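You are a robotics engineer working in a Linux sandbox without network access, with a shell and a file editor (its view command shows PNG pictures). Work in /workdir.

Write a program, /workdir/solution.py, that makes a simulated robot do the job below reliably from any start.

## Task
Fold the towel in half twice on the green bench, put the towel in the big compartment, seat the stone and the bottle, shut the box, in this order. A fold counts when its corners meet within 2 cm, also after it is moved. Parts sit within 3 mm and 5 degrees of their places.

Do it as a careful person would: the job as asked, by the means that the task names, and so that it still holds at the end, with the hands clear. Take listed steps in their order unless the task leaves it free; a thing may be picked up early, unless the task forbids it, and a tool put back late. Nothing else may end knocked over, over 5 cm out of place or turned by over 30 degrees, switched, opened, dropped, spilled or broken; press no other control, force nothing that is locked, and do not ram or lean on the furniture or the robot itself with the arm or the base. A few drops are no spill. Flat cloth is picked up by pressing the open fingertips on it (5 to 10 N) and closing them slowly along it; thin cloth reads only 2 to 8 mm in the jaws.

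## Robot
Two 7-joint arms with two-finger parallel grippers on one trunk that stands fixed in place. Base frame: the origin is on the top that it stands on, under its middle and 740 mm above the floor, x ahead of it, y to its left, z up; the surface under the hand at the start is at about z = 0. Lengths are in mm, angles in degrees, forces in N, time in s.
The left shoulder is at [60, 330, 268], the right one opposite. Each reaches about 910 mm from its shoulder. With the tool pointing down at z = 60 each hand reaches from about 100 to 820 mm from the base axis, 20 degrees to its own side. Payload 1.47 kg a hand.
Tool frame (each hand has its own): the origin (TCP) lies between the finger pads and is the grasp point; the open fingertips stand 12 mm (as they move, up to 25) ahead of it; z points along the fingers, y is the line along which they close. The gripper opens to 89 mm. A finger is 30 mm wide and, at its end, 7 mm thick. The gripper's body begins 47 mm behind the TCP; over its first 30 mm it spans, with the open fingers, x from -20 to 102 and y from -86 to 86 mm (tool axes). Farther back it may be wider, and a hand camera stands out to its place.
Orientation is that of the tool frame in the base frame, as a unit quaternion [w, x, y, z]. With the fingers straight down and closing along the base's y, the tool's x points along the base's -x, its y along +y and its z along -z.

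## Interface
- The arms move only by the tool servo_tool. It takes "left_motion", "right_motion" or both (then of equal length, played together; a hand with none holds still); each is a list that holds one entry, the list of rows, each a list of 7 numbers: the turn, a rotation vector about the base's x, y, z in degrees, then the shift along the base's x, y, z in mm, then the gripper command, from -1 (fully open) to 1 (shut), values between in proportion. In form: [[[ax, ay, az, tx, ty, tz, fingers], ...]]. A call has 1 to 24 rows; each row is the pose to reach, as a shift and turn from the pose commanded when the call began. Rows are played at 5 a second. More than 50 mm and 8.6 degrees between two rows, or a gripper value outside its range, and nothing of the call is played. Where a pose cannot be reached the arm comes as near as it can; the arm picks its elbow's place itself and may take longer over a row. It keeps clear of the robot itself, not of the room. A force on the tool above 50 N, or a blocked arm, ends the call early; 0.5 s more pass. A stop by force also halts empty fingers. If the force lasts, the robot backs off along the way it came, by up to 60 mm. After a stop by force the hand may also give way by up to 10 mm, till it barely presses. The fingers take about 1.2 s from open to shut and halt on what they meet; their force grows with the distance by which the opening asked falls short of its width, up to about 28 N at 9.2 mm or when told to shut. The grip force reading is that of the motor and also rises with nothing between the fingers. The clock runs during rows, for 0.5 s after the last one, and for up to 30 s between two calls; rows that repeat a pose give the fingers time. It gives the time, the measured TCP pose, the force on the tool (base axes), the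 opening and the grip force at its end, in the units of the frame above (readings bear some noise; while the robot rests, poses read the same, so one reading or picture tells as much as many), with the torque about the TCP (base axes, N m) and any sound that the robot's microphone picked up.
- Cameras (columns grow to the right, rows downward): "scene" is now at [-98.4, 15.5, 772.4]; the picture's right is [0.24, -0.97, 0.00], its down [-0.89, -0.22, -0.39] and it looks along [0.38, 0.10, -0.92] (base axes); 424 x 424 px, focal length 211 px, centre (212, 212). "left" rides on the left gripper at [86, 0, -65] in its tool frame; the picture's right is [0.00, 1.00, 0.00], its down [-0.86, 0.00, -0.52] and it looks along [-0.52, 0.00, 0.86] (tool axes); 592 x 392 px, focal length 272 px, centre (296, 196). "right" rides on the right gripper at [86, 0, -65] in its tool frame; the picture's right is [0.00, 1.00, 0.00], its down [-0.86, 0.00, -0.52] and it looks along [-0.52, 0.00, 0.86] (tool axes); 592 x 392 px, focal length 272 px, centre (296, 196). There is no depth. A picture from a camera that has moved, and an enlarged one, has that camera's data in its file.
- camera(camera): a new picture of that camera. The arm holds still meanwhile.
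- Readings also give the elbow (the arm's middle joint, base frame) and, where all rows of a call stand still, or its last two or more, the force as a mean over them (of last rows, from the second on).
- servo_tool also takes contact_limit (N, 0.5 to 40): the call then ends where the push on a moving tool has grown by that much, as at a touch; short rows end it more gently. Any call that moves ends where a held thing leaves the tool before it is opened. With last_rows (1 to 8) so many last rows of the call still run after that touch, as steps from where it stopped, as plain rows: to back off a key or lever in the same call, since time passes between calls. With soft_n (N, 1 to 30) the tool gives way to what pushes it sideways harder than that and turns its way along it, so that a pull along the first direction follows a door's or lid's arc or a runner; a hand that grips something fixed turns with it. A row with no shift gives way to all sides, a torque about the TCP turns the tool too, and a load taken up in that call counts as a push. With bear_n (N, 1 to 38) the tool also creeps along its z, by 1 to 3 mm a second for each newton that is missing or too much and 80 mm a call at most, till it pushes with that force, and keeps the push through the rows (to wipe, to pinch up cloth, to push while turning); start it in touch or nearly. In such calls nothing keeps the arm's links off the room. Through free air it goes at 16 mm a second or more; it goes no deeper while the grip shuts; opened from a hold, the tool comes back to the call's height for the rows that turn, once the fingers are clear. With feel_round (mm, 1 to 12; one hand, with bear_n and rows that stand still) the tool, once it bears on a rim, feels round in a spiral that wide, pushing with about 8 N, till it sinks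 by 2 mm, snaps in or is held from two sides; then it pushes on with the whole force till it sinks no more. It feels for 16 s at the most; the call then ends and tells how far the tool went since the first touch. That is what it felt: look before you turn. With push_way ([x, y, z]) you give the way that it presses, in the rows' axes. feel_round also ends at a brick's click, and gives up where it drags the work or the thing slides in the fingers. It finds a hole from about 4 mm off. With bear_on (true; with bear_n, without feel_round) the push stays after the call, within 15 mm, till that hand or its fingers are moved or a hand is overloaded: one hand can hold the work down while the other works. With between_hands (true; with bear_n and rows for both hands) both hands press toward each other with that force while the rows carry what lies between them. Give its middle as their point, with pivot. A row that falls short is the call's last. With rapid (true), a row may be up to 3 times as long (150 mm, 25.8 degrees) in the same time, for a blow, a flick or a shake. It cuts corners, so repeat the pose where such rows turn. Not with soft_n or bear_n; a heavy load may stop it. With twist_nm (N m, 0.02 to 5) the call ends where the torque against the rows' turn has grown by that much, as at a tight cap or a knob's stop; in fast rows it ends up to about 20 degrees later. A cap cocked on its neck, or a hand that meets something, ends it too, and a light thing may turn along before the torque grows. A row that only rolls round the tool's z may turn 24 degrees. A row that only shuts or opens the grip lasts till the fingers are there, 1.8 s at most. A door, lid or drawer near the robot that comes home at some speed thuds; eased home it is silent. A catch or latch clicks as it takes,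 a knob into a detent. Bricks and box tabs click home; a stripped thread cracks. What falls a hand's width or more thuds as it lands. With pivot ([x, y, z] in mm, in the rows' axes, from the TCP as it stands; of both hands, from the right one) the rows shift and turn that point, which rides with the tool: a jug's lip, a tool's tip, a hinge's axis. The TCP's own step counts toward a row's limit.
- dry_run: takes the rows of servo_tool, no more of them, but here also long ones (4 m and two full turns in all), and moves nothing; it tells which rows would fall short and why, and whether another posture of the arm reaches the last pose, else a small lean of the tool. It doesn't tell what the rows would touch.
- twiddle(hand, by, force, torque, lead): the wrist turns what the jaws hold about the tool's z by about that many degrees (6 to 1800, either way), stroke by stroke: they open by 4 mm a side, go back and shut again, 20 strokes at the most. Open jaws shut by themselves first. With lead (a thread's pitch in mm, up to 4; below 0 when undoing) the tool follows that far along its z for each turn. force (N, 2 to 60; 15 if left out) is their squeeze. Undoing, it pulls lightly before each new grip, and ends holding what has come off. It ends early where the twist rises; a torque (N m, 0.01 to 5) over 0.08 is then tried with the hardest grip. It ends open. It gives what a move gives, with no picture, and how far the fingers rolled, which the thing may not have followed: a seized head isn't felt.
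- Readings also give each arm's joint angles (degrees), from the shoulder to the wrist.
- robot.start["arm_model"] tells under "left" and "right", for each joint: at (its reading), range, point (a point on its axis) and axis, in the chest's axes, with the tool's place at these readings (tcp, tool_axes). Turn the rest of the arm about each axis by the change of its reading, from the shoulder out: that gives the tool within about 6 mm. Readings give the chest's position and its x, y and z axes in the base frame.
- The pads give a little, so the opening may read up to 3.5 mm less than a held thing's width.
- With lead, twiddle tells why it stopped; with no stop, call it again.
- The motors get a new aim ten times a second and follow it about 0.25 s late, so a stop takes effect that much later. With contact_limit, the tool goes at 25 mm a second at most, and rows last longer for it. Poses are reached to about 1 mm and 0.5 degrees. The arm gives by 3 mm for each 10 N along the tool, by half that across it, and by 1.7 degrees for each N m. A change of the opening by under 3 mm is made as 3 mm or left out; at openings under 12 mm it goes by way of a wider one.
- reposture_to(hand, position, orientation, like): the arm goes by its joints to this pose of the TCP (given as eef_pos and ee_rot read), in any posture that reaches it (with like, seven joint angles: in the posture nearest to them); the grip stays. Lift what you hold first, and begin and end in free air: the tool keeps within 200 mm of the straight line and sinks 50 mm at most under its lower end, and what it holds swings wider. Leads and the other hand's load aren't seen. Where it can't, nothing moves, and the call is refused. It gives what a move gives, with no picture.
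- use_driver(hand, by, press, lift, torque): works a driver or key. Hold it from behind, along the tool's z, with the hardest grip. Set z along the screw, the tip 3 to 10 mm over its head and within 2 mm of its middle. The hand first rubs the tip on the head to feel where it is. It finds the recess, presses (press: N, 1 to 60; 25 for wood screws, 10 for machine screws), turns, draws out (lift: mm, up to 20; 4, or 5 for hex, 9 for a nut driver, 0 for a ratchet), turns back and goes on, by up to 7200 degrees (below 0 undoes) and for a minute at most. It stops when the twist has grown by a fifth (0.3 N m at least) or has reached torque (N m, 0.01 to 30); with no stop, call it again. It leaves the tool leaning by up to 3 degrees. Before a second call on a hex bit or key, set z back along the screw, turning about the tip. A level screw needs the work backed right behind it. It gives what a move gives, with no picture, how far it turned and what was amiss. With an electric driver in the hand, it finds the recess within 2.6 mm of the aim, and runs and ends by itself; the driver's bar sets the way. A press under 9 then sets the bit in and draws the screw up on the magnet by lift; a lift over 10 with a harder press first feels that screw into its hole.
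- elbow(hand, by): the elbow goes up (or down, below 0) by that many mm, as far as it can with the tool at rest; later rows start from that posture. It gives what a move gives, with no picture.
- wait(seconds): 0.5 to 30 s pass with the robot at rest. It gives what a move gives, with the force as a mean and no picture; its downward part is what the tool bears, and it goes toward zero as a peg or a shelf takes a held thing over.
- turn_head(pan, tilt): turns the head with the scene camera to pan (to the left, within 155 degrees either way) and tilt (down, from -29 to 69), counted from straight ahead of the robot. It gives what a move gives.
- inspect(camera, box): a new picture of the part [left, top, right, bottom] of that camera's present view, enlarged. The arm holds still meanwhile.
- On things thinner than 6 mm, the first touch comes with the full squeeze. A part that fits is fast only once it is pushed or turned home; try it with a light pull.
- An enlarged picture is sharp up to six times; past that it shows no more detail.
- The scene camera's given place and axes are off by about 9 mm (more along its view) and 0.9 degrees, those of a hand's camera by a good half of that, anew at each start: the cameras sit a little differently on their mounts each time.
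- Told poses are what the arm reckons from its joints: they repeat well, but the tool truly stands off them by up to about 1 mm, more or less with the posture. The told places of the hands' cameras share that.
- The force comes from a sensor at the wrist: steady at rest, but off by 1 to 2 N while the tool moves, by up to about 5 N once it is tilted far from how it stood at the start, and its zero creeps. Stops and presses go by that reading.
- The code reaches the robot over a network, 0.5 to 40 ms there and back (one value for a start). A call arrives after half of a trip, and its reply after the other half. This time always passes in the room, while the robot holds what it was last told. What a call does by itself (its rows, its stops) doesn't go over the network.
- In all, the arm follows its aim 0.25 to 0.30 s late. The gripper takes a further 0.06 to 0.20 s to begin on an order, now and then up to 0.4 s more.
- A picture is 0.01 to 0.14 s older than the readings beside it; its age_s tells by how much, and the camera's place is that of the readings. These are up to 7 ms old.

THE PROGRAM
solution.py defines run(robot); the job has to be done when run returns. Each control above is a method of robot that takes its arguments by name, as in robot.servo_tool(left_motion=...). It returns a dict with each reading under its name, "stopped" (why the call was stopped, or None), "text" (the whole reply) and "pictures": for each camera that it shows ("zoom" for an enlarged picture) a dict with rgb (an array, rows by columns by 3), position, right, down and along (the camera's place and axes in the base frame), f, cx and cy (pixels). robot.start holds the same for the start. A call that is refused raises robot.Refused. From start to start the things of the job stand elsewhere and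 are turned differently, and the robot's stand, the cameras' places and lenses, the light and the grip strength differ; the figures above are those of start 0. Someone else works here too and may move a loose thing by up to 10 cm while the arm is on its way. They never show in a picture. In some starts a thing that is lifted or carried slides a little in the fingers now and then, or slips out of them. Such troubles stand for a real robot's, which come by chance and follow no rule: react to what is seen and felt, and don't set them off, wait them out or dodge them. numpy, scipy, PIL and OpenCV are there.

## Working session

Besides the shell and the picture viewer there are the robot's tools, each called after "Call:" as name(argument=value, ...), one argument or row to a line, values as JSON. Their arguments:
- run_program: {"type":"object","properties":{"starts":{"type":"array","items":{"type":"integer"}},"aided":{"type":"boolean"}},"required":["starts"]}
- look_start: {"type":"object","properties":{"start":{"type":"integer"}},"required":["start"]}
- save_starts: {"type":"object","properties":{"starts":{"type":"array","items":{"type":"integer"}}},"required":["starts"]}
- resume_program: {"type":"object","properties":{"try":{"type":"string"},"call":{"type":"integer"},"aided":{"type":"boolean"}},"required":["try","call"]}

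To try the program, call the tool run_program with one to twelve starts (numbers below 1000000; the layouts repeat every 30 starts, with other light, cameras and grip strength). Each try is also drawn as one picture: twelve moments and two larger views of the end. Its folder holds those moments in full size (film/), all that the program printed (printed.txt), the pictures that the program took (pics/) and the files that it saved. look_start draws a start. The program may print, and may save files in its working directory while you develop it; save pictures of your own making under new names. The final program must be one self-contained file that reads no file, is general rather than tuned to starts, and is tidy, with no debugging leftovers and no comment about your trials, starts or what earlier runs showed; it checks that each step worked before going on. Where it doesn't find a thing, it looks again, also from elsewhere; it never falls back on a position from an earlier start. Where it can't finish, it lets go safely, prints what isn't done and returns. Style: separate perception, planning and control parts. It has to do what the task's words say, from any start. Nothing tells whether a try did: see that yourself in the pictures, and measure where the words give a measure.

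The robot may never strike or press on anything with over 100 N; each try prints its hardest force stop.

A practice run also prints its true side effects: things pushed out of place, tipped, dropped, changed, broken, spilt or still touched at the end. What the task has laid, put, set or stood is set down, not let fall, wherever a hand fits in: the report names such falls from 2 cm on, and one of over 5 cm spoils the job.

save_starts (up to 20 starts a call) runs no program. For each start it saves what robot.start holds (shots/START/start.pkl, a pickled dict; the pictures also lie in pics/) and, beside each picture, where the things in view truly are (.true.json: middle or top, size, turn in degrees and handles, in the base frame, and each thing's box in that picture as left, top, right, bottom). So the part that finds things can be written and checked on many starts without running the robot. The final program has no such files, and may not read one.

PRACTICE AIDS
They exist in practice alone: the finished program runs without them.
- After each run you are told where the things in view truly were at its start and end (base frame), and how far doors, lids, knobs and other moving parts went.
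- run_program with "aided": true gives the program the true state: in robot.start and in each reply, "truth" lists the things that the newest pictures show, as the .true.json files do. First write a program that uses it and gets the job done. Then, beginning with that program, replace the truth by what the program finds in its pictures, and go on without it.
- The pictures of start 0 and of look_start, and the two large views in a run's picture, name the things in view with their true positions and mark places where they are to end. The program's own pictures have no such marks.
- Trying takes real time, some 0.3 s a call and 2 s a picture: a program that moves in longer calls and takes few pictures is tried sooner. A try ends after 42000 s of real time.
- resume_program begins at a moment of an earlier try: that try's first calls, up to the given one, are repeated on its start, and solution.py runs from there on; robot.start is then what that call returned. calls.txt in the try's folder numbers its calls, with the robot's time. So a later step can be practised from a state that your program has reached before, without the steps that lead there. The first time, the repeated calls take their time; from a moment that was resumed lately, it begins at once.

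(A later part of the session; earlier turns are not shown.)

```bash
cd /workdir; grep -l "Traceback" runs/2[01]*_start*/printed.txt runs/2[01]*_start*/log.txt 2>/dev/null | head; cat dev/tail.py dev/hooks.py dev/cloth.py dev/e92.py | cut -c1-200
```

```text
runs/201_start1/printed.txt
import sys, time, pickle, traceback, functools
np.set_printoptions(precision=1, suppress=True, linewidth=220)
_S = dict(t0=time.time(), truth={}, n=0, place=None, calls=0)
def note(*a):
    p = _S['place']
    with open('log.txt', 'a') as f: print(f"[{_S['calls']} {p.arms.reply['time'] if p else 0:.0f}s]", *[round(float(x), 2) if isinstance(x, (float, np.floating)) else x for x in a], file=f)
class Spy:
    def __init__(s, r): s.r = r; s.start = r.start; s.Refused = r.Refused
    def __getattr__(s, k):
        def call(**kw):
            _S['calls'] += 1
            out = getattr(s.r, k)(**kw)
            for t in out.get('truth') or []: _S['truth'][t['name']] = t
            if out['stopped'] and 'as much as' not in out['stopped']: note('STOP', k, out['stopped'].split(';')[0], *[p.arms.joints(h).round() if 0 else np.array(out[h + '_joint angles']) * JOINT_SIGN
            for l in out['text'].split('\n'):
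                if 'sound' in l or 'thud' in l or 'heard' in l or 'reach' in l: note('TEXT', l.replace('approached as far as the arm can: ', ''), *[np.array(out[h + '_joint angles']) * JOINT_SIGNS[h] 
            if k in ('camera', 'inspect'):
                p = _S['place']; pic = list(out['pictures'].values())[0]; m = p.eyes.mounts[kw['camera']]
                pickle.dump(dict(pic=pic, cam=kw['camera'], mount=np.median(m, 0) if m else np.zeros(6), truth=out.get('truth'), tool={h: (p.arms.pose(h).point, p.arms.pose(h).axes, p.arms.width(h)) f
                pk = _S.get('packer')
                if pk and pk.name and out.get('truth'):
                    t = [t for t in out['truth'] if t['name'] == NAMES[pk.name]]
                    if t:
                        t = t[0]; c = pk.held.pose.outward([0, 0, t['size'][2] / 2])
                        note('INHAND', pk.name, (np.array(t['centre']) - c) @ p.arms.pose(pk.hand).axes, 'yaw', 0 if pk.name == 'bottle' else wrap(t['yaw'] - pk.held.yaw, 180), 'tilt', t['tilt'], 'w',
            return out
        return call
NAMES = {'box': 'cleaning kit box', 'lid': 'kit box lid', 'stone': 'oilstone', 'bottle': 'dropper bottle'}
def brief(x):
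    if isinstance(x, Thing): return f"{x.name}@{x.pose.point} {x.yaw:.1f}{'' if x.upright else ' lying'}"
    if isinstance(x, Carry): return f"carry {x.hand} to {x.goal.point} worth {x.worth:.0f}"
    if isinstance(x, (tuple, list)): return '(' + ','.join(brief(y) for y in x) + ')'
    if isinstance(x, (float, np.floating)): return f'{x:.2f}'
    if isinstance(x, (str, int, bool, np.bool_, np.ndarray)) or x is None: return str(x)
    return '.'
def trace(owner, name):
    f = owner[name] if isinstance(owner, dict) else getattr(owner, name)
    @functools.wraps(f)
    def g(*a, **k):
        t = time.process_time(); out = f(*a, **k); note(name, *[x for x in a if isinstance(x, str)], '->', brief(out), f'cpu {time.process_time()-t:.1f}'); return out
    owner.__setitem__(name, g) if isinstance(owner, dict) else setattr(owner, name, g)
def _init(s, *a):
    Exception.__init__(s, *a); note('TROUBLE', *a); _S.setdefault('troubles', []).append(str(a[0])[:60])
Trouble.__init__ = _init
def KK(): return np.array(_S['truth']['towel']['own_corners'], float)
def tw(tag, frame=None):
    t = _S['truth'].get('towel')
    if t:
        K = KK(); D = np.sort(norm(K[:, None] - K)[np.triu_indices(4, 1)]).round().astype(int).tolist()
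        L = K if frame is None else np.c_[Rect(frame[:2], frame[2], (0, 0)).inward(K), K[:, 2]]
        note('TOWEL', tag, 'top', int(t['top_z']), str(L.round().astype(int).tolist()).replace(' ', ''), D[1], D[5])
        return D
def keep(place, stroke=None, station=None, **more):
    pickle.dump(dict(bench=vars(place.bench), wall=place.wall, things={n: vars(t.pose) for n, t in place.things.items()}, mounts=place.eyes.mounts, edges=place.edges, opening=place.arms.opening, strok
def restore(robot, path):
    d = pickle.load(open('/workdir/runs/' + path, 'rb')); _S['calls'] = int(path[-7:-4])
    place = _S['place'] = Workplace(Spy(robot))
    place.bench, place.wall = Rect(**d['bench']), d['wall']
    place.things = {n: Thing(n, Pose(**p)) for n, p in d['things'].items()}
    place.eyes.mounts = d['mounts']; place.arms.opening.update(d.get('opening', {}))
    for t in robot.start.get('truth') or []: _S['truth'][t['name']] = t
    n = place.wall[1]; back, *ends, front = sorted(place.bench.sides(10.), key=lambda f: f[:, :2].mean(0) @ n)
    place.edges = d.get('edges', np.r_[front, max(ends, key=lambda f: f[0, :2] @ -left_of(n))])
    return place, d
def folder_of(robot, path):
    place, d = restore(robot, path); f = Folder(place, Packer(place))
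    if d.get('stroke'): f.stroke, f.station = Stroke(**d['stroke'][0]), d['stroke'][1]; f.stroke = next((s for s in (HALVE, SPREAD) if s == f.stroke), f.stroke)
    f.middle = None if f.station is None else f.stroke.middle(f.station)
    return f
def stash(f, course, grips): keep(f.place, stance=[vars(j) for j in course.stance], grips=grips, meeting=vars(_S['meeting']), station_=course.station); note('HALVE', course.stance, course.station, cou
FILM = []; NCOL = 7; PEEK = True
def film(im, tag):
    h, w = im.shape[:2]; im = cv2.resize((255 * (np.asarray(im)[:, (w - h) // 2:][:, :h] / 255) ** .8).astype(np.uint8), (256, 256), interpolation=cv2.INTER_AREA)
    cv2.putText(im, tag, (4, 14), 0, 0.5, (255, 255, 0)); FILM.append(im); ims = FILM + [0 * im] * (-len(FILM) % NCOL)
    cv2.imwrite('strip.png', np.vstack([np.hstack(ims[i:i + NCOL]) for i in range(0, len(ims), NCOL)])[..., ::-1]); cv2.imwrite(f'f{len(FILM):02d}_{tag.split()[0]}.png', im[..., ::-1])
def snap(hand, box, tag): film(list(_S['place'].arms.robot.inspect(camera=hand, box=box)['pictures'].values())[0]['rgb'], tag)
def scene_at(p, r, tag): film(_S['place'].eyes.enlarge('scene', p + drum(r, -r / 2, r / 2)).rgb, tag)
def peek(tag, m):
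    _S['meeting'] = m
    if not PEEK: return
    arms = _S['place'].arms; h = m.holder if tag in ('taken', 'hang') else m.runner
    if tag == 'offer': snap(m.holder, [186, 110, 406, 330], tag)
    elif tag == 'ran': scene_at(arms.pose(h).point, 80, tag)
    else: snap(h, [176, 130, 416, 370], tag)
    if 'towel' in _S['truth']: t = arms.pose(h); K = KK(); i = norm(K - t.point).argmin(); note('PEEK', tag, i, t.inward(K[i]) - [0, 0, 24.5])
def peek2(tag, f):
    if not PEEK: return
    if tag in ('hang',): f.place.overlook(); scene_at(at_height(f.state[:, :2].mean(0), f.state[0, 3] * .6), 220, 'two')
    else:
        for h in f.hands: snap(h, [100, 0, 492, 392], f'{tag} {h}')
def pick(robot, cases):
    n = robot.start['time']
    return min(cases, key=lambda c: abs(float([l for l in open('/workdir/runs/' + c[:-8] + 'calls.txt') if l.startswith(str(int(c[-7:-4])) + ' ')][0].split()[1]) - n))
def turn_no(n):
    import os
    return int(os.getcwd().split('runs/')[-1][:3]) % n
_view0 = Eyes._view
def _view1(s, *a): v = _view0(s, *a); v.call = _S['calls']; return v
Eyes._view = _view1
HIST = []; LIMIT = 2400
_w0 = Workplace.__init__
def _w1(s, robot): _w0(s, robot if isinstance(robot, Spy) else Spy(robot)); _S['place'] = s
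Workplace.__init__ = _w1
def _init(s, *a): Exception.__init__(s, *a); note('TROUBLE', *a); HIST.append('!' + str(a[0]).replace('the ', '').replace('towel', 'T')[:26])
Trouble.__init__ = _init
_find0, _make0, _seat0 = Folder.find_holds, Folder.make, Packer.seat
def _find1(f):
    holds = _find0(f); stroke, station = f.stroke, f.station
    keep(f.place, stroke, station, views=[v.call for v in f.place.towel.views])
    D = tw('seen ' + (stroke.kind if stroke else ''), None if station is None else (placed(station, stroke.length) if stroke.kind == 'flip' else station))
    if D and HIST and HIST[-1] == 'halve': HIST.append(D[1] if stroke is HALVE else D[5])
    if time.time() - _S['t0'] > LIMIT: raise TimeoutError
    return holds
_laid0, _slide0, _in0 = Folder._laid, Folder._slide, Folder.check_inside
def _laid1(f, stroke, station): _laid0(f, stroke, station); HIST.append(stroke.kind)
def _slide1(f, c): _slide0(f, c); c.sequel or HIST.append('shift')
def _in1(f): _in0(f); HIST.append(('in' if f.stowed else 'OUT') + str((tw('inside') or [0])[-1]))
Folder._laid, Folder._slide, Folder.check_inside, _make1 = _laid1, _slide1, _in1, _make0
def hedge(c, old):
    t = _S['truth'].get('green bench'); j = c.stance[0]
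    note('SCOOP', c.stroke.kind, c.stroke.side, j, c.carry[0], c.lay[-1], c.brink - old, t and Rect(np.array(t['top'][:2]), t['yaw'], (1190, 690)).distance(c.brink))
    HIST.append(f"{j.hand[0]}{'L' * (j.lean > 0)}{c.carry[0][0, 4]:.0f}/{c.lay[-1][0, 4]:.0f}")
def _seat1(p, name): _seat0(p, name); HIST.append(name)
Folder.find_holds, Folder.make, Packer.seat = _find1, _make1, _seat1
_run0 = run
def run(robot):
    try: _run0(robot)
    except TimeoutError: pass
    except Exception: note(traceback.format_exc()); print(traceback.format_exc()[-300:])
    print(*[str(k) + (f'*{n}' if (n := len(list(g))) > 1 else '') for k, g in itertools.groupby(HIST)][:45], (tw('end') or [0])[-1], round((time.time() - _S['t0']) / 60), 'min', sep='|')
def hfelt(stack):
    D = tw('felt', stack); HIST.append(f"{D[5] if D else ''}~{_S['feel']:.2f}")
def hslide(f, force):
    h = f.hands[0]; note('SLIDE', force, f.arms.pose(h).point, f.arms.force(h), f.arms.width(h))
LIMIT = 1900
PEEK = False
```

```bash
cd /workdir/dev; python3 - <<'E'
from ed import *
sub('a_head','''    """A step did not work out; the caller may look again and retry."""
''','''    """A step did not work out; the caller may look again and retry."""


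SETBACKS = (Trouble, ValueError, IndexError, cv2.error)  # the last three come from fits to a picture that shows too little
''')
sub('h_control','''        except Trouble:
            if not tries_left:
                raise


class Arms''','''        except SETBACKS as setback:
            if not tries_left:
                raise
            print(f"Trying again: {str(setback).split(';')[0]}.")


class Arms''')
sub('k_job','''        except Trouble as trouble:
            print(f"Not done: {'; '.join(list(steps)[index:])} ({trouble}).")''','''        except SETBACKS as setback:
            print(f"Not done: {'; '.join(list(steps)[index:])} ({setback}).")''')
E
cd ..; cat > dev/e93.py <<'E'
LIMIT = 2700
PEEK = False
import builtins
def print(*a, **k):
    if str(a[0]).startswith('Trying again'):
        if not isinstance(sys.exc_info()[1], Trouble): note(traceback.format_exc()); HIST.append('EXC')
    else: builtins.print(*a, **k)
E
python3 dev/build.py; sh dev/b.sh dev/cloth.py dev/e93.py; python3 dev/chk.py; tail -8 solution.py; grep -n "^\s*\(note\|tw\|peek\|peek2\|stash\|hfelt\|hedge\|hslide\)(.*truth\|_S\[.truth" src/*.py | head
```

```text
LIMIT = 2700
PEEK = False
import builtins
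def print(*a, **k):
    if str(a[0]).startswith('Trying again'):
        if not isinstance(sys.exc_info()[1], Trouble): note(traceback.format_exc()); HIST.append('EXC')
    else: builtins.print(*a, **k)
```

Call:
run_program(
  starts=[20,21,22,23,24,25,26,27,28,29],
  aided=false,
)

```text
start 20: the program ran to its end; ended at 828 s after 494 calls; force stops 0; side effects: none; picture: runs/220_start20/film.png
truly, at the start (base frame, mm): towel middle [279.0, -183.0, 18.0], its own corners [[297.0, -175.0, 1.0], [309.0, -112.0, 26.0], [316.0, -127.0, 42.0], [240.0, -295.0, 1.0]], 26% lying open; green bench top [178.0, -188.0, 0.0], turned 97.0 degrees; big compartment top [285.0, 47.0, 6.0], turned -74.0 degrees; cleaning kit box middle [315.0, 56.0, 31.0], turned -74.0 degrees; oilstone middle [334.0, -332.0, 13.0], turned -173.0 degrees; dropper bottle middle [372.0, -514.0, 23.0], turned -164.0 degrees; kit box lid middle [161.0, -531.0, 20.0], turned 19.0 degrees
truly, at the end (base frame, mm): towel middle [277.0, 137.0, 18.0], its own corners [[216.0, 70.0, 9.0], [215.0, 70.0, 7.0], [220.0, 61.0, 11.0], [222.0, 59.0, 9.0]], 19% lying open; green bench top [178.0, -188.0, 0.0], turned 97.0 degrees; cleaning kit box middle [309.0, 155.0, 31.0], turned -74.0 degrees; kit box lid middle [309.0, 154.0, 76.0], turned -73.0 degrees
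!stopped in row 3 (right ha|!hem of T stands across fin|halve|shift|rL35/0|flip|~3.74|shift|!box is not where it was|r35/0|stow|~4.41|in0|!stopped in row 17 (right h|stone|bottle|lid|0|20|min

start 21: the program ran to its end; ended at 661 s after 406 calls; force stops 0; side effects: none; picture: runs/220_start21/film.png
truly, at the start (base frame, mm): towel middle [224.0, 101.0, 19.0], its own corners [[246.0, 104.0, 1.0], [271.0, 158.0, 16.0], [269.0, 149.0, 18.0], [174.0, -2.0, 1.0]], 25% lying open; cleaning kit box middle [292.0, 386.0, 31.0], turned -150.0 degrees; oilstone middle [339.0, -21.0, 13.0], turned -87.0 degrees; dropper bottle middle [484.0, 124.0, 23.0], turned -15.0 degrees; kit box lid middle [314.0, -240.0, 20.0], turned 92.0 degrees
truly, at the end (base frame, mm): towel middle [288.0, 411.0, 13.0], its own corners [[245.0, 327.0, 13.0], [243.0, 330.0, 15.0], [246.0, 318.0, 8.0], [246.0, 319.0, 10.0]], 24% lying open; green bench top [177.0, 130.0, 0.0], turned 88.0 degrees; cleaning kit box middle [292.0, 386.0, 31.0], turned -150.0 degrees; kit box lid middle [292.0, 386.0, 76.0], turned 30.0 degrees
halve|r46/-40|flip|~4.28|rL35/-5|stow|in0|stone|bottle|lid|0|17|min

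start 22: the program ran to its end; ended at 1749 s after 1027 calls; force stops 0; side effects: none; picture: runs/220_start22/film.png
truly, at the start (base frame, mm): towel middle [278.0, -277.0, 19.0], its own corners [[294.0, -270.0, 1.0], [310.0, -207.0, 19.0], [319.0, -240.0, 30.0], [246.0, -376.0, 1.0]], 22% lying open; green bench top [158.0, -229.0, 0.0], turned 88.0 degrees; big compartment top [240.0, 37.0, 6.0], turned -51.0 degrees; cleaning kit box middle [264.0, 57.0, 31.0], turned -51.0 degrees; oilstone middle [415.0, -192.0, 13.0], turned 100.0 degrees; dropper bottle middle [451.0, -282.0, 23.0], turned -4.0 degrees; kit box lid middle [254.0, -577.0, 20.0], turned 39.0 degrees
truly, at the end (base frame, mm): towel middle [372.0, -273.0, 10.0], its own corners [[367.0, -300.0, 2.0], [396.0, -133.0, 1.0], [331.0, -293.0, 7.0], [325.0, -440.0, 1.0]], 56% lying open; green bench top [158.0, -229.0, 0.0], turned 88.0 degrees; big compartment top [240.0, 37.0, 6.0], turned -51.0 degrees; cleaning kit box middle [264.0, 57.0, 31.0], turned -51.0 degrees; oilstone middle [-67.0, -699.0, 13.0], turned 130.0 degrees; dropper bottle middle [2.0, -633.0, 23.0], turned 179.0 degrees; kit box lid middle [249.0, -631.0, 20.0], turned 86.0 degrees; blue plug middle [452.0, 723.0, 7.0], turned 178.0 degrees
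!bottle is not in fingers|!stopped in row 9 (right ha|spread*3|!stopped in row 10 (right h|spread*6|shift|!corner of T was not caught|spread*3|!out of reach|spread|!T is not where it was*4|spread|shift*3|spread*3|0|46|min

start 23: the program ran to its end; ended at 947 s after 595 calls; force stops 0; side effects: none; picture: runs/220_start23/film.png
truly, at the start (base frame, mm): towel middle [262.0, -165.0, 17.0], its own corners [[278.0, -151.0, 1.0], [286.0, -88.0, 14.0], [294.0, -159.0, 21.0], [246.0, -271.0, 1.0]], 24% lying open; green bench top [199.0, -206.0, 0.0], turned 95.0 degrees; big compartment top [261.0, 61.0, 6.0], turned -2.0 degrees; cleaning kit box middle [262.0, 92.0, 31.0], turned -2.0 degrees; oilstone middle [376.0, -352.0, 13.0], turned 51.0 degrees; dropper bottle middle [486.0, -549.0, 23.0], turned -170.0 degrees; kit box lid middle [254.0, -610.0, 20.0], turned 27.0 degrees
truly, at the end (base frame, mm): towel middle [257.0, 56.0, 11.0], its own corners [[321.0, 131.0, 7.0], [324.0, 132.0, 12.0], [328.0, 131.0, 10.0], [325.0, 132.0, 9.0]], 26% lying open; green bench top [199.0, -206.0, 0.0], turned 95.0 degrees; cleaning kit box middle [262.0, 92.0, 31.0], turned -2.0 degrees; dropper bottle middle [216.0, 183.0, 31.0], turned 47.0 degrees; kit box lid middle [262.0, 92.0, 76.0], turned -2.0 degrees; blue plug middle [369.0, 775.0, 7.0], turned -175.0 degrees
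shift|halve|!stopped in row 8 (right ha|!stopped in row 5 (right ha|!stopped in row 8 (right ha|shift|rL35/0|flip|~3.69|shift|r35/0|stow|~3.81|in0|!stone is not in fingers|stone|!stopped in row 5 (right ha*2|bottle|lid|0|22|min

start 24: the program ran to its end; ended at 1546 s after 909 calls; force stops 0; side effects: none; picture: runs/220_start24/film.png
truly, at the start (base frame, mm): towel middle [278.0, 194.0, 16.0], its own corners [[304.0, 187.0, 1.0], [350.0, 227.0, 14.0], [340.0, 217.0, 15.0], [173.0, 157.0, 1.0]], 28% lying open; green bench top [180.0, 173.0, 0.0], turned 83.0 degrees; big compartment top [311.0, 517.0, 6.0], turned 76.0 degrees; cleaning kit box middle [280.0, 525.0, 31.0], turned 76.0 degrees; oilstone middle [394.0, 19.0, 13.0], turned 101.0 degrees; dropper bottle middle [341.0, -384.0, 23.0], turned -58.0 degrees; kit box lid middle [213.0, -147.0, 20.0], turned 94.0 degrees
truly, at the end (base frame, mm): towel middle [237.0, 2.0, 9.0], its own corners [[195.0, 38.0, 1.0], [119.0, -92.0, 1.0], [237.0, -72.0, 1.0], [370.0, 68.0, 1.0]], 57% lying open; green bench top [180.0, 173.0, 0.0], turned 83.0 degrees; big compartment top [311.0, 517.0, 6.0], turned 76.0 degrees; cleaning kit box middle [280.0, 525.0, 31.0], turned 76.0 degrees; oilstone middle [490.0, 665.0, 13.0], turned 146.0 degrees; dropper bottle middle [461.0, 427.0, 23.0], turned 38.0 degrees; kit box lid middle [16.0, 632.0, 20.0], turned 169.0 degrees
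spread|!stopped in row 3 (left han|halve|r46/-40|flip|~3.70|shift|lL35/0|stow|~2.89|spread|!second corner of T was not|!hem of T stands across fin|!second corner of T was not|spread|!second corner of T was not*3|spread*6|0|45|min

start 25: the program ran to its end; ended at 729 s after 468 calls; force stops 0; side effects: none; picture: runs/220_start25/film.png
truly, at the start (base frame, mm): towel middle [309.0, -152.0, 14.0], its own corners [[325.0, -143.0, 1.0], [342.0, -78.0, 10.0], [341.0, -101.0, 17.0], [271.0, -264.0, 1.0]], 28% lying open; green bench top [164.0, -169.0, 0.0], turned 85.0 degrees; big compartment top [321.0, 110.0, 6.0], turned 84.0 degrees; cleaning kit box middle [290.0, 114.0, 31.0], turned 84.0 degrees; oilstone middle [426.0, -600.0, 13.0], turned -58.0 degrees; dropper bottle middle [336.0, -308.0, 23.0], turned -172.0 degrees; kit box lid middle [148.0, -547.0, 20.0], turned -177.0 degrees
truly, at the end (base frame, mm): towel middle [317.0, 112.0, 17.0], its own corners [[368.0, 32.0, 13.0], [367.0, 34.0, 7.0], [366.0, 33.0, 8.0], [375.0, 30.0, 10.0]], 23% lying open; green bench top [164.0, -169.0, 0.0], turned 85.0 degrees; big compartment top [321.0, 110.0, 6.0], turned 84.0 degrees; cleaning kit box middle [290.0, 114.0, 31.0], turned 84.0 degrees; oilstone middle [206.0, 161.0, 21.0], turned 84.0 degrees; dropper bottle middle [196.0, 74.0, 31.0], turned -48.0 degrees; kit box lid middle [289.0, 113.0, 76.0], turned -96.0 degrees; red plug middle [426.0, 779.0, 7.0], turned 175.0 degrees; blue plug middle [506.0, 767.0, 7.0], turned 175.0 degrees
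halve|shift|r35/0|flip|~4.13|shift|r46/0|stow|~4.20|in0|stone|bottle|!stopped in row 5 (right ha|lid|0|18|min

start 26: the program ran to its end; ended at 818 s after 470 calls; force stops 0; side effects: none; picture: runs/220_start26/film.png
truly, at the start (base frame, mm): towel middle [284.0, -72.0, 17.0], its own corners [[305.0, -61.0, 1.0], [325.0, -3.0, 20.0], [334.0, -56.0, 25.0], [252.0, -185.0, 1.0]], 26% lying open; green bench top [165.0, -74.0, 0.0], turned 97.0 degrees; big compartment top [262.0, 178.0, 6.0], turned -104.0 degrees; cleaning kit box middle [292.0, 171.0, 31.0], turned -104.0 degrees; oilstone middle [171.0, -253.0, 13.0], turned -71.0 degrees; dropper bottle middle [287.0, -209.0, 23.0], turned 123.0 degrees; kit box lid middle [306.0, -483.0, 20.0], turned 68.0 degrees
truly, at the end (base frame, mm): towel middle [268.0, 159.0, 19.0], its own corners [[298.0, 74.0, 9.0], [301.0, 74.0, 7.0], [304.0, 81.0, 12.0], [306.0, 78.0, 8.0]], 18% lying open; green bench top [165.0, -74.0, 0.0], turned 97.0 degrees; big compartment top [262.0, 179.0, 6.0], turned -104.0 degrees; cleaning kit box middle [292.0, 171.0, 31.0], turned -104.0 degrees; oilstone middle [368.0, 114.0, 21.0], turned 76.0 degrees; dropper bottle middle [391.0, 198.0, 31.0], turned 35.0 degrees; kit box lid middle [291.0, 172.0, 76.0], turned 76.0 degrees
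!hem of T stands across fin|halve|!bottle is not in fingers|r46/-40|flip|~4.80|r35/0|stow|~4.31|in0|stone|bottle|lid|0|19|min

start 27: the program ran to its end; ended at 818 s after 507 calls; force stops 0; side effects: none; picture: runs/220_start27/film.png
truly, at the start (base frame, mm): towel middle [253.0, -207.0, 18.0], its own corners [[268.0, -199.0, 1.0], [289.0, -134.0, 23.0], [290.0, -150.0, 33.0], [223.0, -313.0, 1.0]], 24% lying open; green bench top [158.0, -152.0, 0.0], turned 88.0 degrees; big compartment top [251.0, 92.0, 6.0], turned -115.0 degrees; cleaning kit box middle [279.0, 79.0, 31.0], turned -115.0 degrees; oilstone middle [431.0, -470.0, 13.0], turned 61.0 degrees; dropper bottle middle [431.0, -274.0, 23.0], turned 117.0 degrees; kit box lid middle [189.0, -540.0, 20.0], turned -89.0 degrees
truly, at the end (base frame, mm): towel middle [251.0, 99.0, 18.0], its own corners [[284.0, 19.0, 15.0], [287.0, 5.0, 7.0], [281.0, 5.0, 8.0], [284.0, 6.0, 13.0]], 24% lying open; green bench top [158.0, -152.0, 0.0], turned 88.0 degrees; big compartment top [251.0, 92.0, 6.0], turned -115.0 degrees; cleaning kit box middle [279.0, 79.0, 31.0], turned -115.0 degrees; oilstone middle [343.0, 8.0, 21.0], turned -115.0 degrees; kit box lid middle [278.0, 79.0, 76.0], turned 65.0 degrees; red plug middle [376.0, 806.0, 7.0], turned 178.0 degrees; blue plug middle [456.0, 798.0, 7.0], turned 178.0 degrees
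shift|halve|!stopped in row 8 (right ha|r35/-20|flip|~4.29|r46/0|stow|~4.36|in0|stone|bottle|lid|0|19|min

start 28: the program ran to its end; ended at 2709 s after 1435 calls; force stops 0; side effects: none; picture: runs/220_start28/film.png
truly, at the start (base frame, mm): towel middle [126.0, -90.0, 16.0], its own corners [[108.0, -99.0, 1.0], [107.0, -163.0, 3.0], [78.0, -126.0, 25.0], [173.0, 28.0, 1.0]], 27% lying open; green bench top [256.0, -39.0, 0.0], turned -93.0 degrees; big compartment top [322.0, -353.0, 6.0], turned 105.0 degrees; cleaning kit box middle [293.0, -361.0, 31.0], turned 105.0 degrees; oilstone middle [29.0, 122.0, 13.0], turned 65.0 degrees; dropper bottle middle [210.0, 126.0, 23.0], turned -133.0 degrees; kit box lid middle [308.0, 345.0, 20.0], turned -141.0 degrees
truly, at the end (base frame, mm): towel middle [313.0, -353.0, 10.0], its own corners [[374.0, -278.0, 12.0], [377.0, -271.0, 7.0], [377.0, -273.0, 8.0], [373.0, -272.0, 9.0]], 26% lying open; green bench top [256.0, -39.0, 0.0], turned -93.0 degrees; big compartment top [322.0, -353.0, 6.0], turned 105.0 degrees; cleaning kit box middle [293.0, -361.0, 31.0], turned 105.0 degrees; oilstone middle [264.0, 43.0, 13.0], turned -115.0 degrees; dropper bottle middle [460.0, -275.0, 23.0], turned -88.0 degrees; kit box lid middle [452.0, 393.0, 20.0], turned 69.0 degrees
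Not done: seat the stone; seat the bottle; shut the box (no hand gets at the stone).
halve|shift|l46/-40|flip|~4.10|shift|lL46/0|stow|~4.50|in0|!out of reach|!stone is not in fingers|!no hand gets at stone*11|0|51|min

start 29: the program ran to its end; ended at 1029 s after 604 calls; force stops 0; side effects: none; picture: runs/220_start29/film.png
truly, at the start (base frame, mm): towel middle [223.0, 139.0, 17.0], its own corners [[199.0, 129.0, 1.0], [154.0, 76.0, 19.0], [173.0, 82.0, 20.0], [281.0, 203.0, 2.0]], 27% lying open; green bench top [302.0, 94.0, 0.0], turned -96.0 degrees; big compartment top [281.0, -209.0, 6.0], turned -146.0 degrees; cleaning kit box middle [298.0, -235.0, 31.0], turned -146.0 degrees; oilstone middle [64.0, 77.0, 13.0], turned -28.0 degrees; dropper bottle middle [41.0, 154.0, 23.0], turned -24.0 degrees; kit box lid middle [350.0, 409.0, 20.0], turned 32.0 degrees
truly, at the end (base frame, mm): towel middle [287.0, -205.0, 13.0], its own corners [[379.0, -234.0, 9.0], [379.0, -231.0, 7.0], [371.0, -228.0, 19.0], [381.0, -236.0, 11.0]], 24% lying open; green bench top [302.0, 94.0, 0.0], turned -96.0 degrees; cleaning kit box middle [299.0, -236.0, 31.0], turned -146.0 degrees; kit box lid middle [298.0, -236.0, 76.0], turned 34.0 degrees; red plug middle [25.0, -849.0, 7.0], turned -6.0 degrees
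spread|halve|!stopped in row 9 (left han|l46/-40|flip|~3.90|shift|l46/0|stow|~4.09|in0|!stopped in row 8 (left han|stone|bottle|!stopped in row 5 (left han|lid|0|24|min
```

```bash
cd /workdir; cut -c1-200 runs/220_start28/log.txt | tail -22; echo; cut -c1-180 runs/220_start22/log.txt | grep -v "SPAN\|SLIDE" | head -70
```

```text
[282 466s] SLIDE 7.5 [474.5 347.3  24.4] [-0.1  0.1  7.9] 58.3
[296 480s] folded? [6.9 6.6] 0.99
[296 480s] COURSE shift (Jaw(hand='left', side=-1, lean=0.0),) 12.28 [[471.0, 339.0, -137.0]] [ 463.6  493.  -137.8]
[303 494s] SCOOP stow 1 Jaw(hand='left', side=1, lean=24.0) [[435.7 556.3 -92.7   8.   46. ]] [[ 350.9 -318.4 -164.5   16.     0. ]] [0.  0.9 0. ] None
[312 508s] SLIDE 7.5 [464.2 493.4  24.4] [ 0.6 -2.2  6.6] 58.3
[336 560s] FEEL 62.0 0.47
[340 567s] FEEL 6.47 4.5
[351 582s] INSIDE 7.08 23361.72
[362 607s] TEXT right hand out of reach, row 12 (row 12: the arm would meet the robot's body; short by 9.0 mm and 1.0 degrees) [ 55.2 -30.7  -0.1 140.1  -0.1  70.7   0.3] [ 66.9 -28.9  23.2 154.4  29.
[362 610s] TROUBLE out of reach
[430 721s] TROUBLE the stone is not in the fingers
[530 924s] TROUBLE no hand gets at the stone
[622 1107s] TROUBLE no hand gets at the stone
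[715 1301s] TROUBLE no hand gets at the stone
[803 1479s] TROUBLE no hand gets at the stone
[898 1667s] TROUBLE no hand gets at the stone
[989 1833s] TROUBLE no hand gets at the stone
[1078 2014s] TROUBLE no hand gets at the stone
[1171 2202s] TROUBLE no hand gets at the stone
[1259 2368s] TROUBLE no hand gets at the stone
[1350 2544s] TROUBLE no hand gets at the stone
[1434 2705s] TROUBLE no hand gets at the stone

[70 101s] TROUBLE the bottle is not in the fingers
[120 175s] STOP servo_tool stopped in row 9 (right hand): the held thing left the tool
[120 175s] TEXT heard: thud
[120 178s] TROUBLE stopped in row 9 (right hand): the held thing left the tool; the commanded pose is now the measured one
[146 219s] COURSE spread (Jaw(hand='left', side=1, lean=0.0),) 130.7 [[276.0, -207.0, -73.0]] [ 110. -132.  -30.]
[181 283s] COURSE spread (Jaw(hand='left', side=-1, lean=0.0),) 136.47 [[302.0, -240.0, 141.0]] [ 418. -176.  180.]
[212 340s] COURSE spread (Jaw(hand='left', side=-1, lean=0.0),) 131.37 [[177.0, -139.0, 8.0]] [ 374. -374.   90.]
[281 452s] STOP servo_tool stopped in row 10 (right hand): the held thing left the tool
[281 452s] TEXT heard: thud
[281 455s] TROUBLE stopped in row 10 (right hand): the held thing left the tool; the commanded pose is now the measured one
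[286 462s] COURSE spread (Jaw(hand='right', side=1, lean=0.0),) 132.42 [[436.0, -94.0, -48.0]] [ 352. -110.  -90.]
[315 506s] COURSE spread (Jaw(hand='right', side=-1, lean=0.0),) 139.02 [[363.0, -369.0, 118.0]] [ 352. -418.   90.]
[344 570s] COURSE spread (Jaw(hand='right', side=1, lean=0.0),) 146.19 [[401.0, -161.0, -73.0]] [ 352. -154.  -90.]
[373 619s] COURSE spread (Jaw(hand='right', side=-1, lean=0.0),) 154.08 [[426.0, -365.0, 163.0]] [ 352. -418.   90.]
[402 664s] COURSE spread (Jaw(hand='right', side=-1, lean=0.0),) 150.32 [[387.0, -218.0, -141.0]] [ 352. -418. -270.]
[431 712s] COURSE spread (Jaw(hand='left', side=1, lean=0.0),) 150.04 [[272.0, -155.0, -115.0]] [ 110. -132.  -30.]
[466 779s] COURSE shift (Jaw(hand='left', side=-1, lean=0.0),) 128.44 [[225.0, -177.0, 3.0]] [ 345.  -272.7  -46.6]
[491 814s] COURSE pinch (Jaw(hand='left', side=-1, lean=0.0),) 141.63 [[274.0, -177.0, -89.0]] [ 396. -308.  180.]
[515 873s] clamp right 3.6
[527 897s] clamp right 10.1
[539 924s] clamp right 4.0
[541 928s] TROUBLE the corner of the towel was not caught
[568 977s] COURSE spread (Jaw(hand='left', side=1, lean=0.0),) 159.31 [[333.0, -264.0, 75.0]] [ 110. -132.  330.]
[601 1046s] TEXT left hand out of reach, row 5 (row 5: the arm would meet the other arm; short by 5.0 mm and 0.0 degrees) [-75.  -16.8  -8.8 134.3   1.6  40.7 -10.1] [-55.6 -30.6  
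[602 1048s] TEXT left hand out of reach, row 1 (row 1: the arm would meet the other arm; short by 4.0 mm and 0.0 degrees) [-75.1 -16.8  -8.7 134.2   1.4  40.7  -9.8] [-55.6 -30.6  
[603 1049s] TEXT left hand out of reach, row 1 (row 1: the arm would meet the other arm; short by 5.0 mm and 0.0 degrees) [-75.1 -16.8  -8.7 134.3   1.4  40.7  -9.8] [-55.6 -30.6  
[606 1051s] COURSE spread (Jaw(hand='left', side=1, lean=0.0),) 150.53 [[299.0, -149.0, -85.0]] [ 110. -132.  -30.]
[639 1110s] COURSE spread (Jaw(hand='left', side=1, lean=0.0),) 156.99 [[120.0, -124.0, -134.0]] [ 110. -132.  -30.]
[650 1126s] TEXT left hand out of reach, row 10 (row 10: the arm would meet the other arm; short by 28.0 mm and 0.0 degrees) [-67.   -9.1 -11.  120.2 -21.   59.5 -24.7] [-56.6 -30.
[650 1129s] TROUBLE out of reach
[674 1168s] COURSE spread (Jaw(hand='left', side=-1, lean=0.0),) 170.23 [[152.0, -105.0, 152.0]] [ 418. -176.  180.]
[713 1244s] COURSE pinch (Jaw(hand='left', side=1, lean=0.0),) 107.94 [[394.0, -216.0, 224.0]] [ 396. -308.  180.]
[719 1259s] TROUBLE the towel is not where it was
[735 1275s] COURSE pinch (Jaw(hand='left', side=-1, lean=0.0),) 110.63 [[406.0, -140.0, 117.0]] [ 396. -308.  180.]
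[741 1288s] TROUBLE the towel is not where it was
[767 1328s] COURSE pinch (Jaw(hand='left', side=1, lean=0.0),) 140.46 [[395.0, -216.0, 225.0]] [ 396. -308.  180.]
[773 1343s] TROUBLE the towel is not where it was
[799 1383s] COURSE pinch (Jaw(hand='left', side=-1, lean=0.0),) 130.48 [[406.0, -140.0, 120.0]] [ 396. -308.  180.]
[805 1396s] TROUBLE the towel is not where it was
[831 1435s] COURSE spread (Jaw(hand='right', side=-1, lean=0.0),) 158.06 [[410.0, -184.0, 151.0]] [ 330. -462.   90.]
[860 1486s] COURSE shift (Jaw(hand='left', side=-1, lean=0.0),) 76.89 [[321.0, -315.0, 19.0]] [ 321.3 -314.7   43.4]
[886 1528s] COURSE shift (Jaw(hand='left', side=-1, lean=0.0),) 47.24 [[329.0, -313.0, 30.0]] [ 376.5 -289.4   25.4]
[912 1569s] COURSE shift (Jaw(hand='left', side=-1, lean=0.0),) 62.52 [[364.0, -287.0, 25.0]] [ 364.2 -262.9   25.4]
[938 1611s] COURSE spread (Jaw(hand='right', side=-1, lean=0.0),) 148.71 [[424.0, -364.0, 160.0]] [ 352. -418.   90.]
[969 1659s] COURSE spread (Jaw(hand='right', side=-1, lean=0.0),) 157.3 [[332.0, -423.0, 113.0]] [ 352. -418.   90.]
[998 1701s] COURSE spread (Jaw(hand='right', side=-1, lean=0.0),) 151.12 [[344.0, -424.0, 86.0]] [ 352. -418.   90.]
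```

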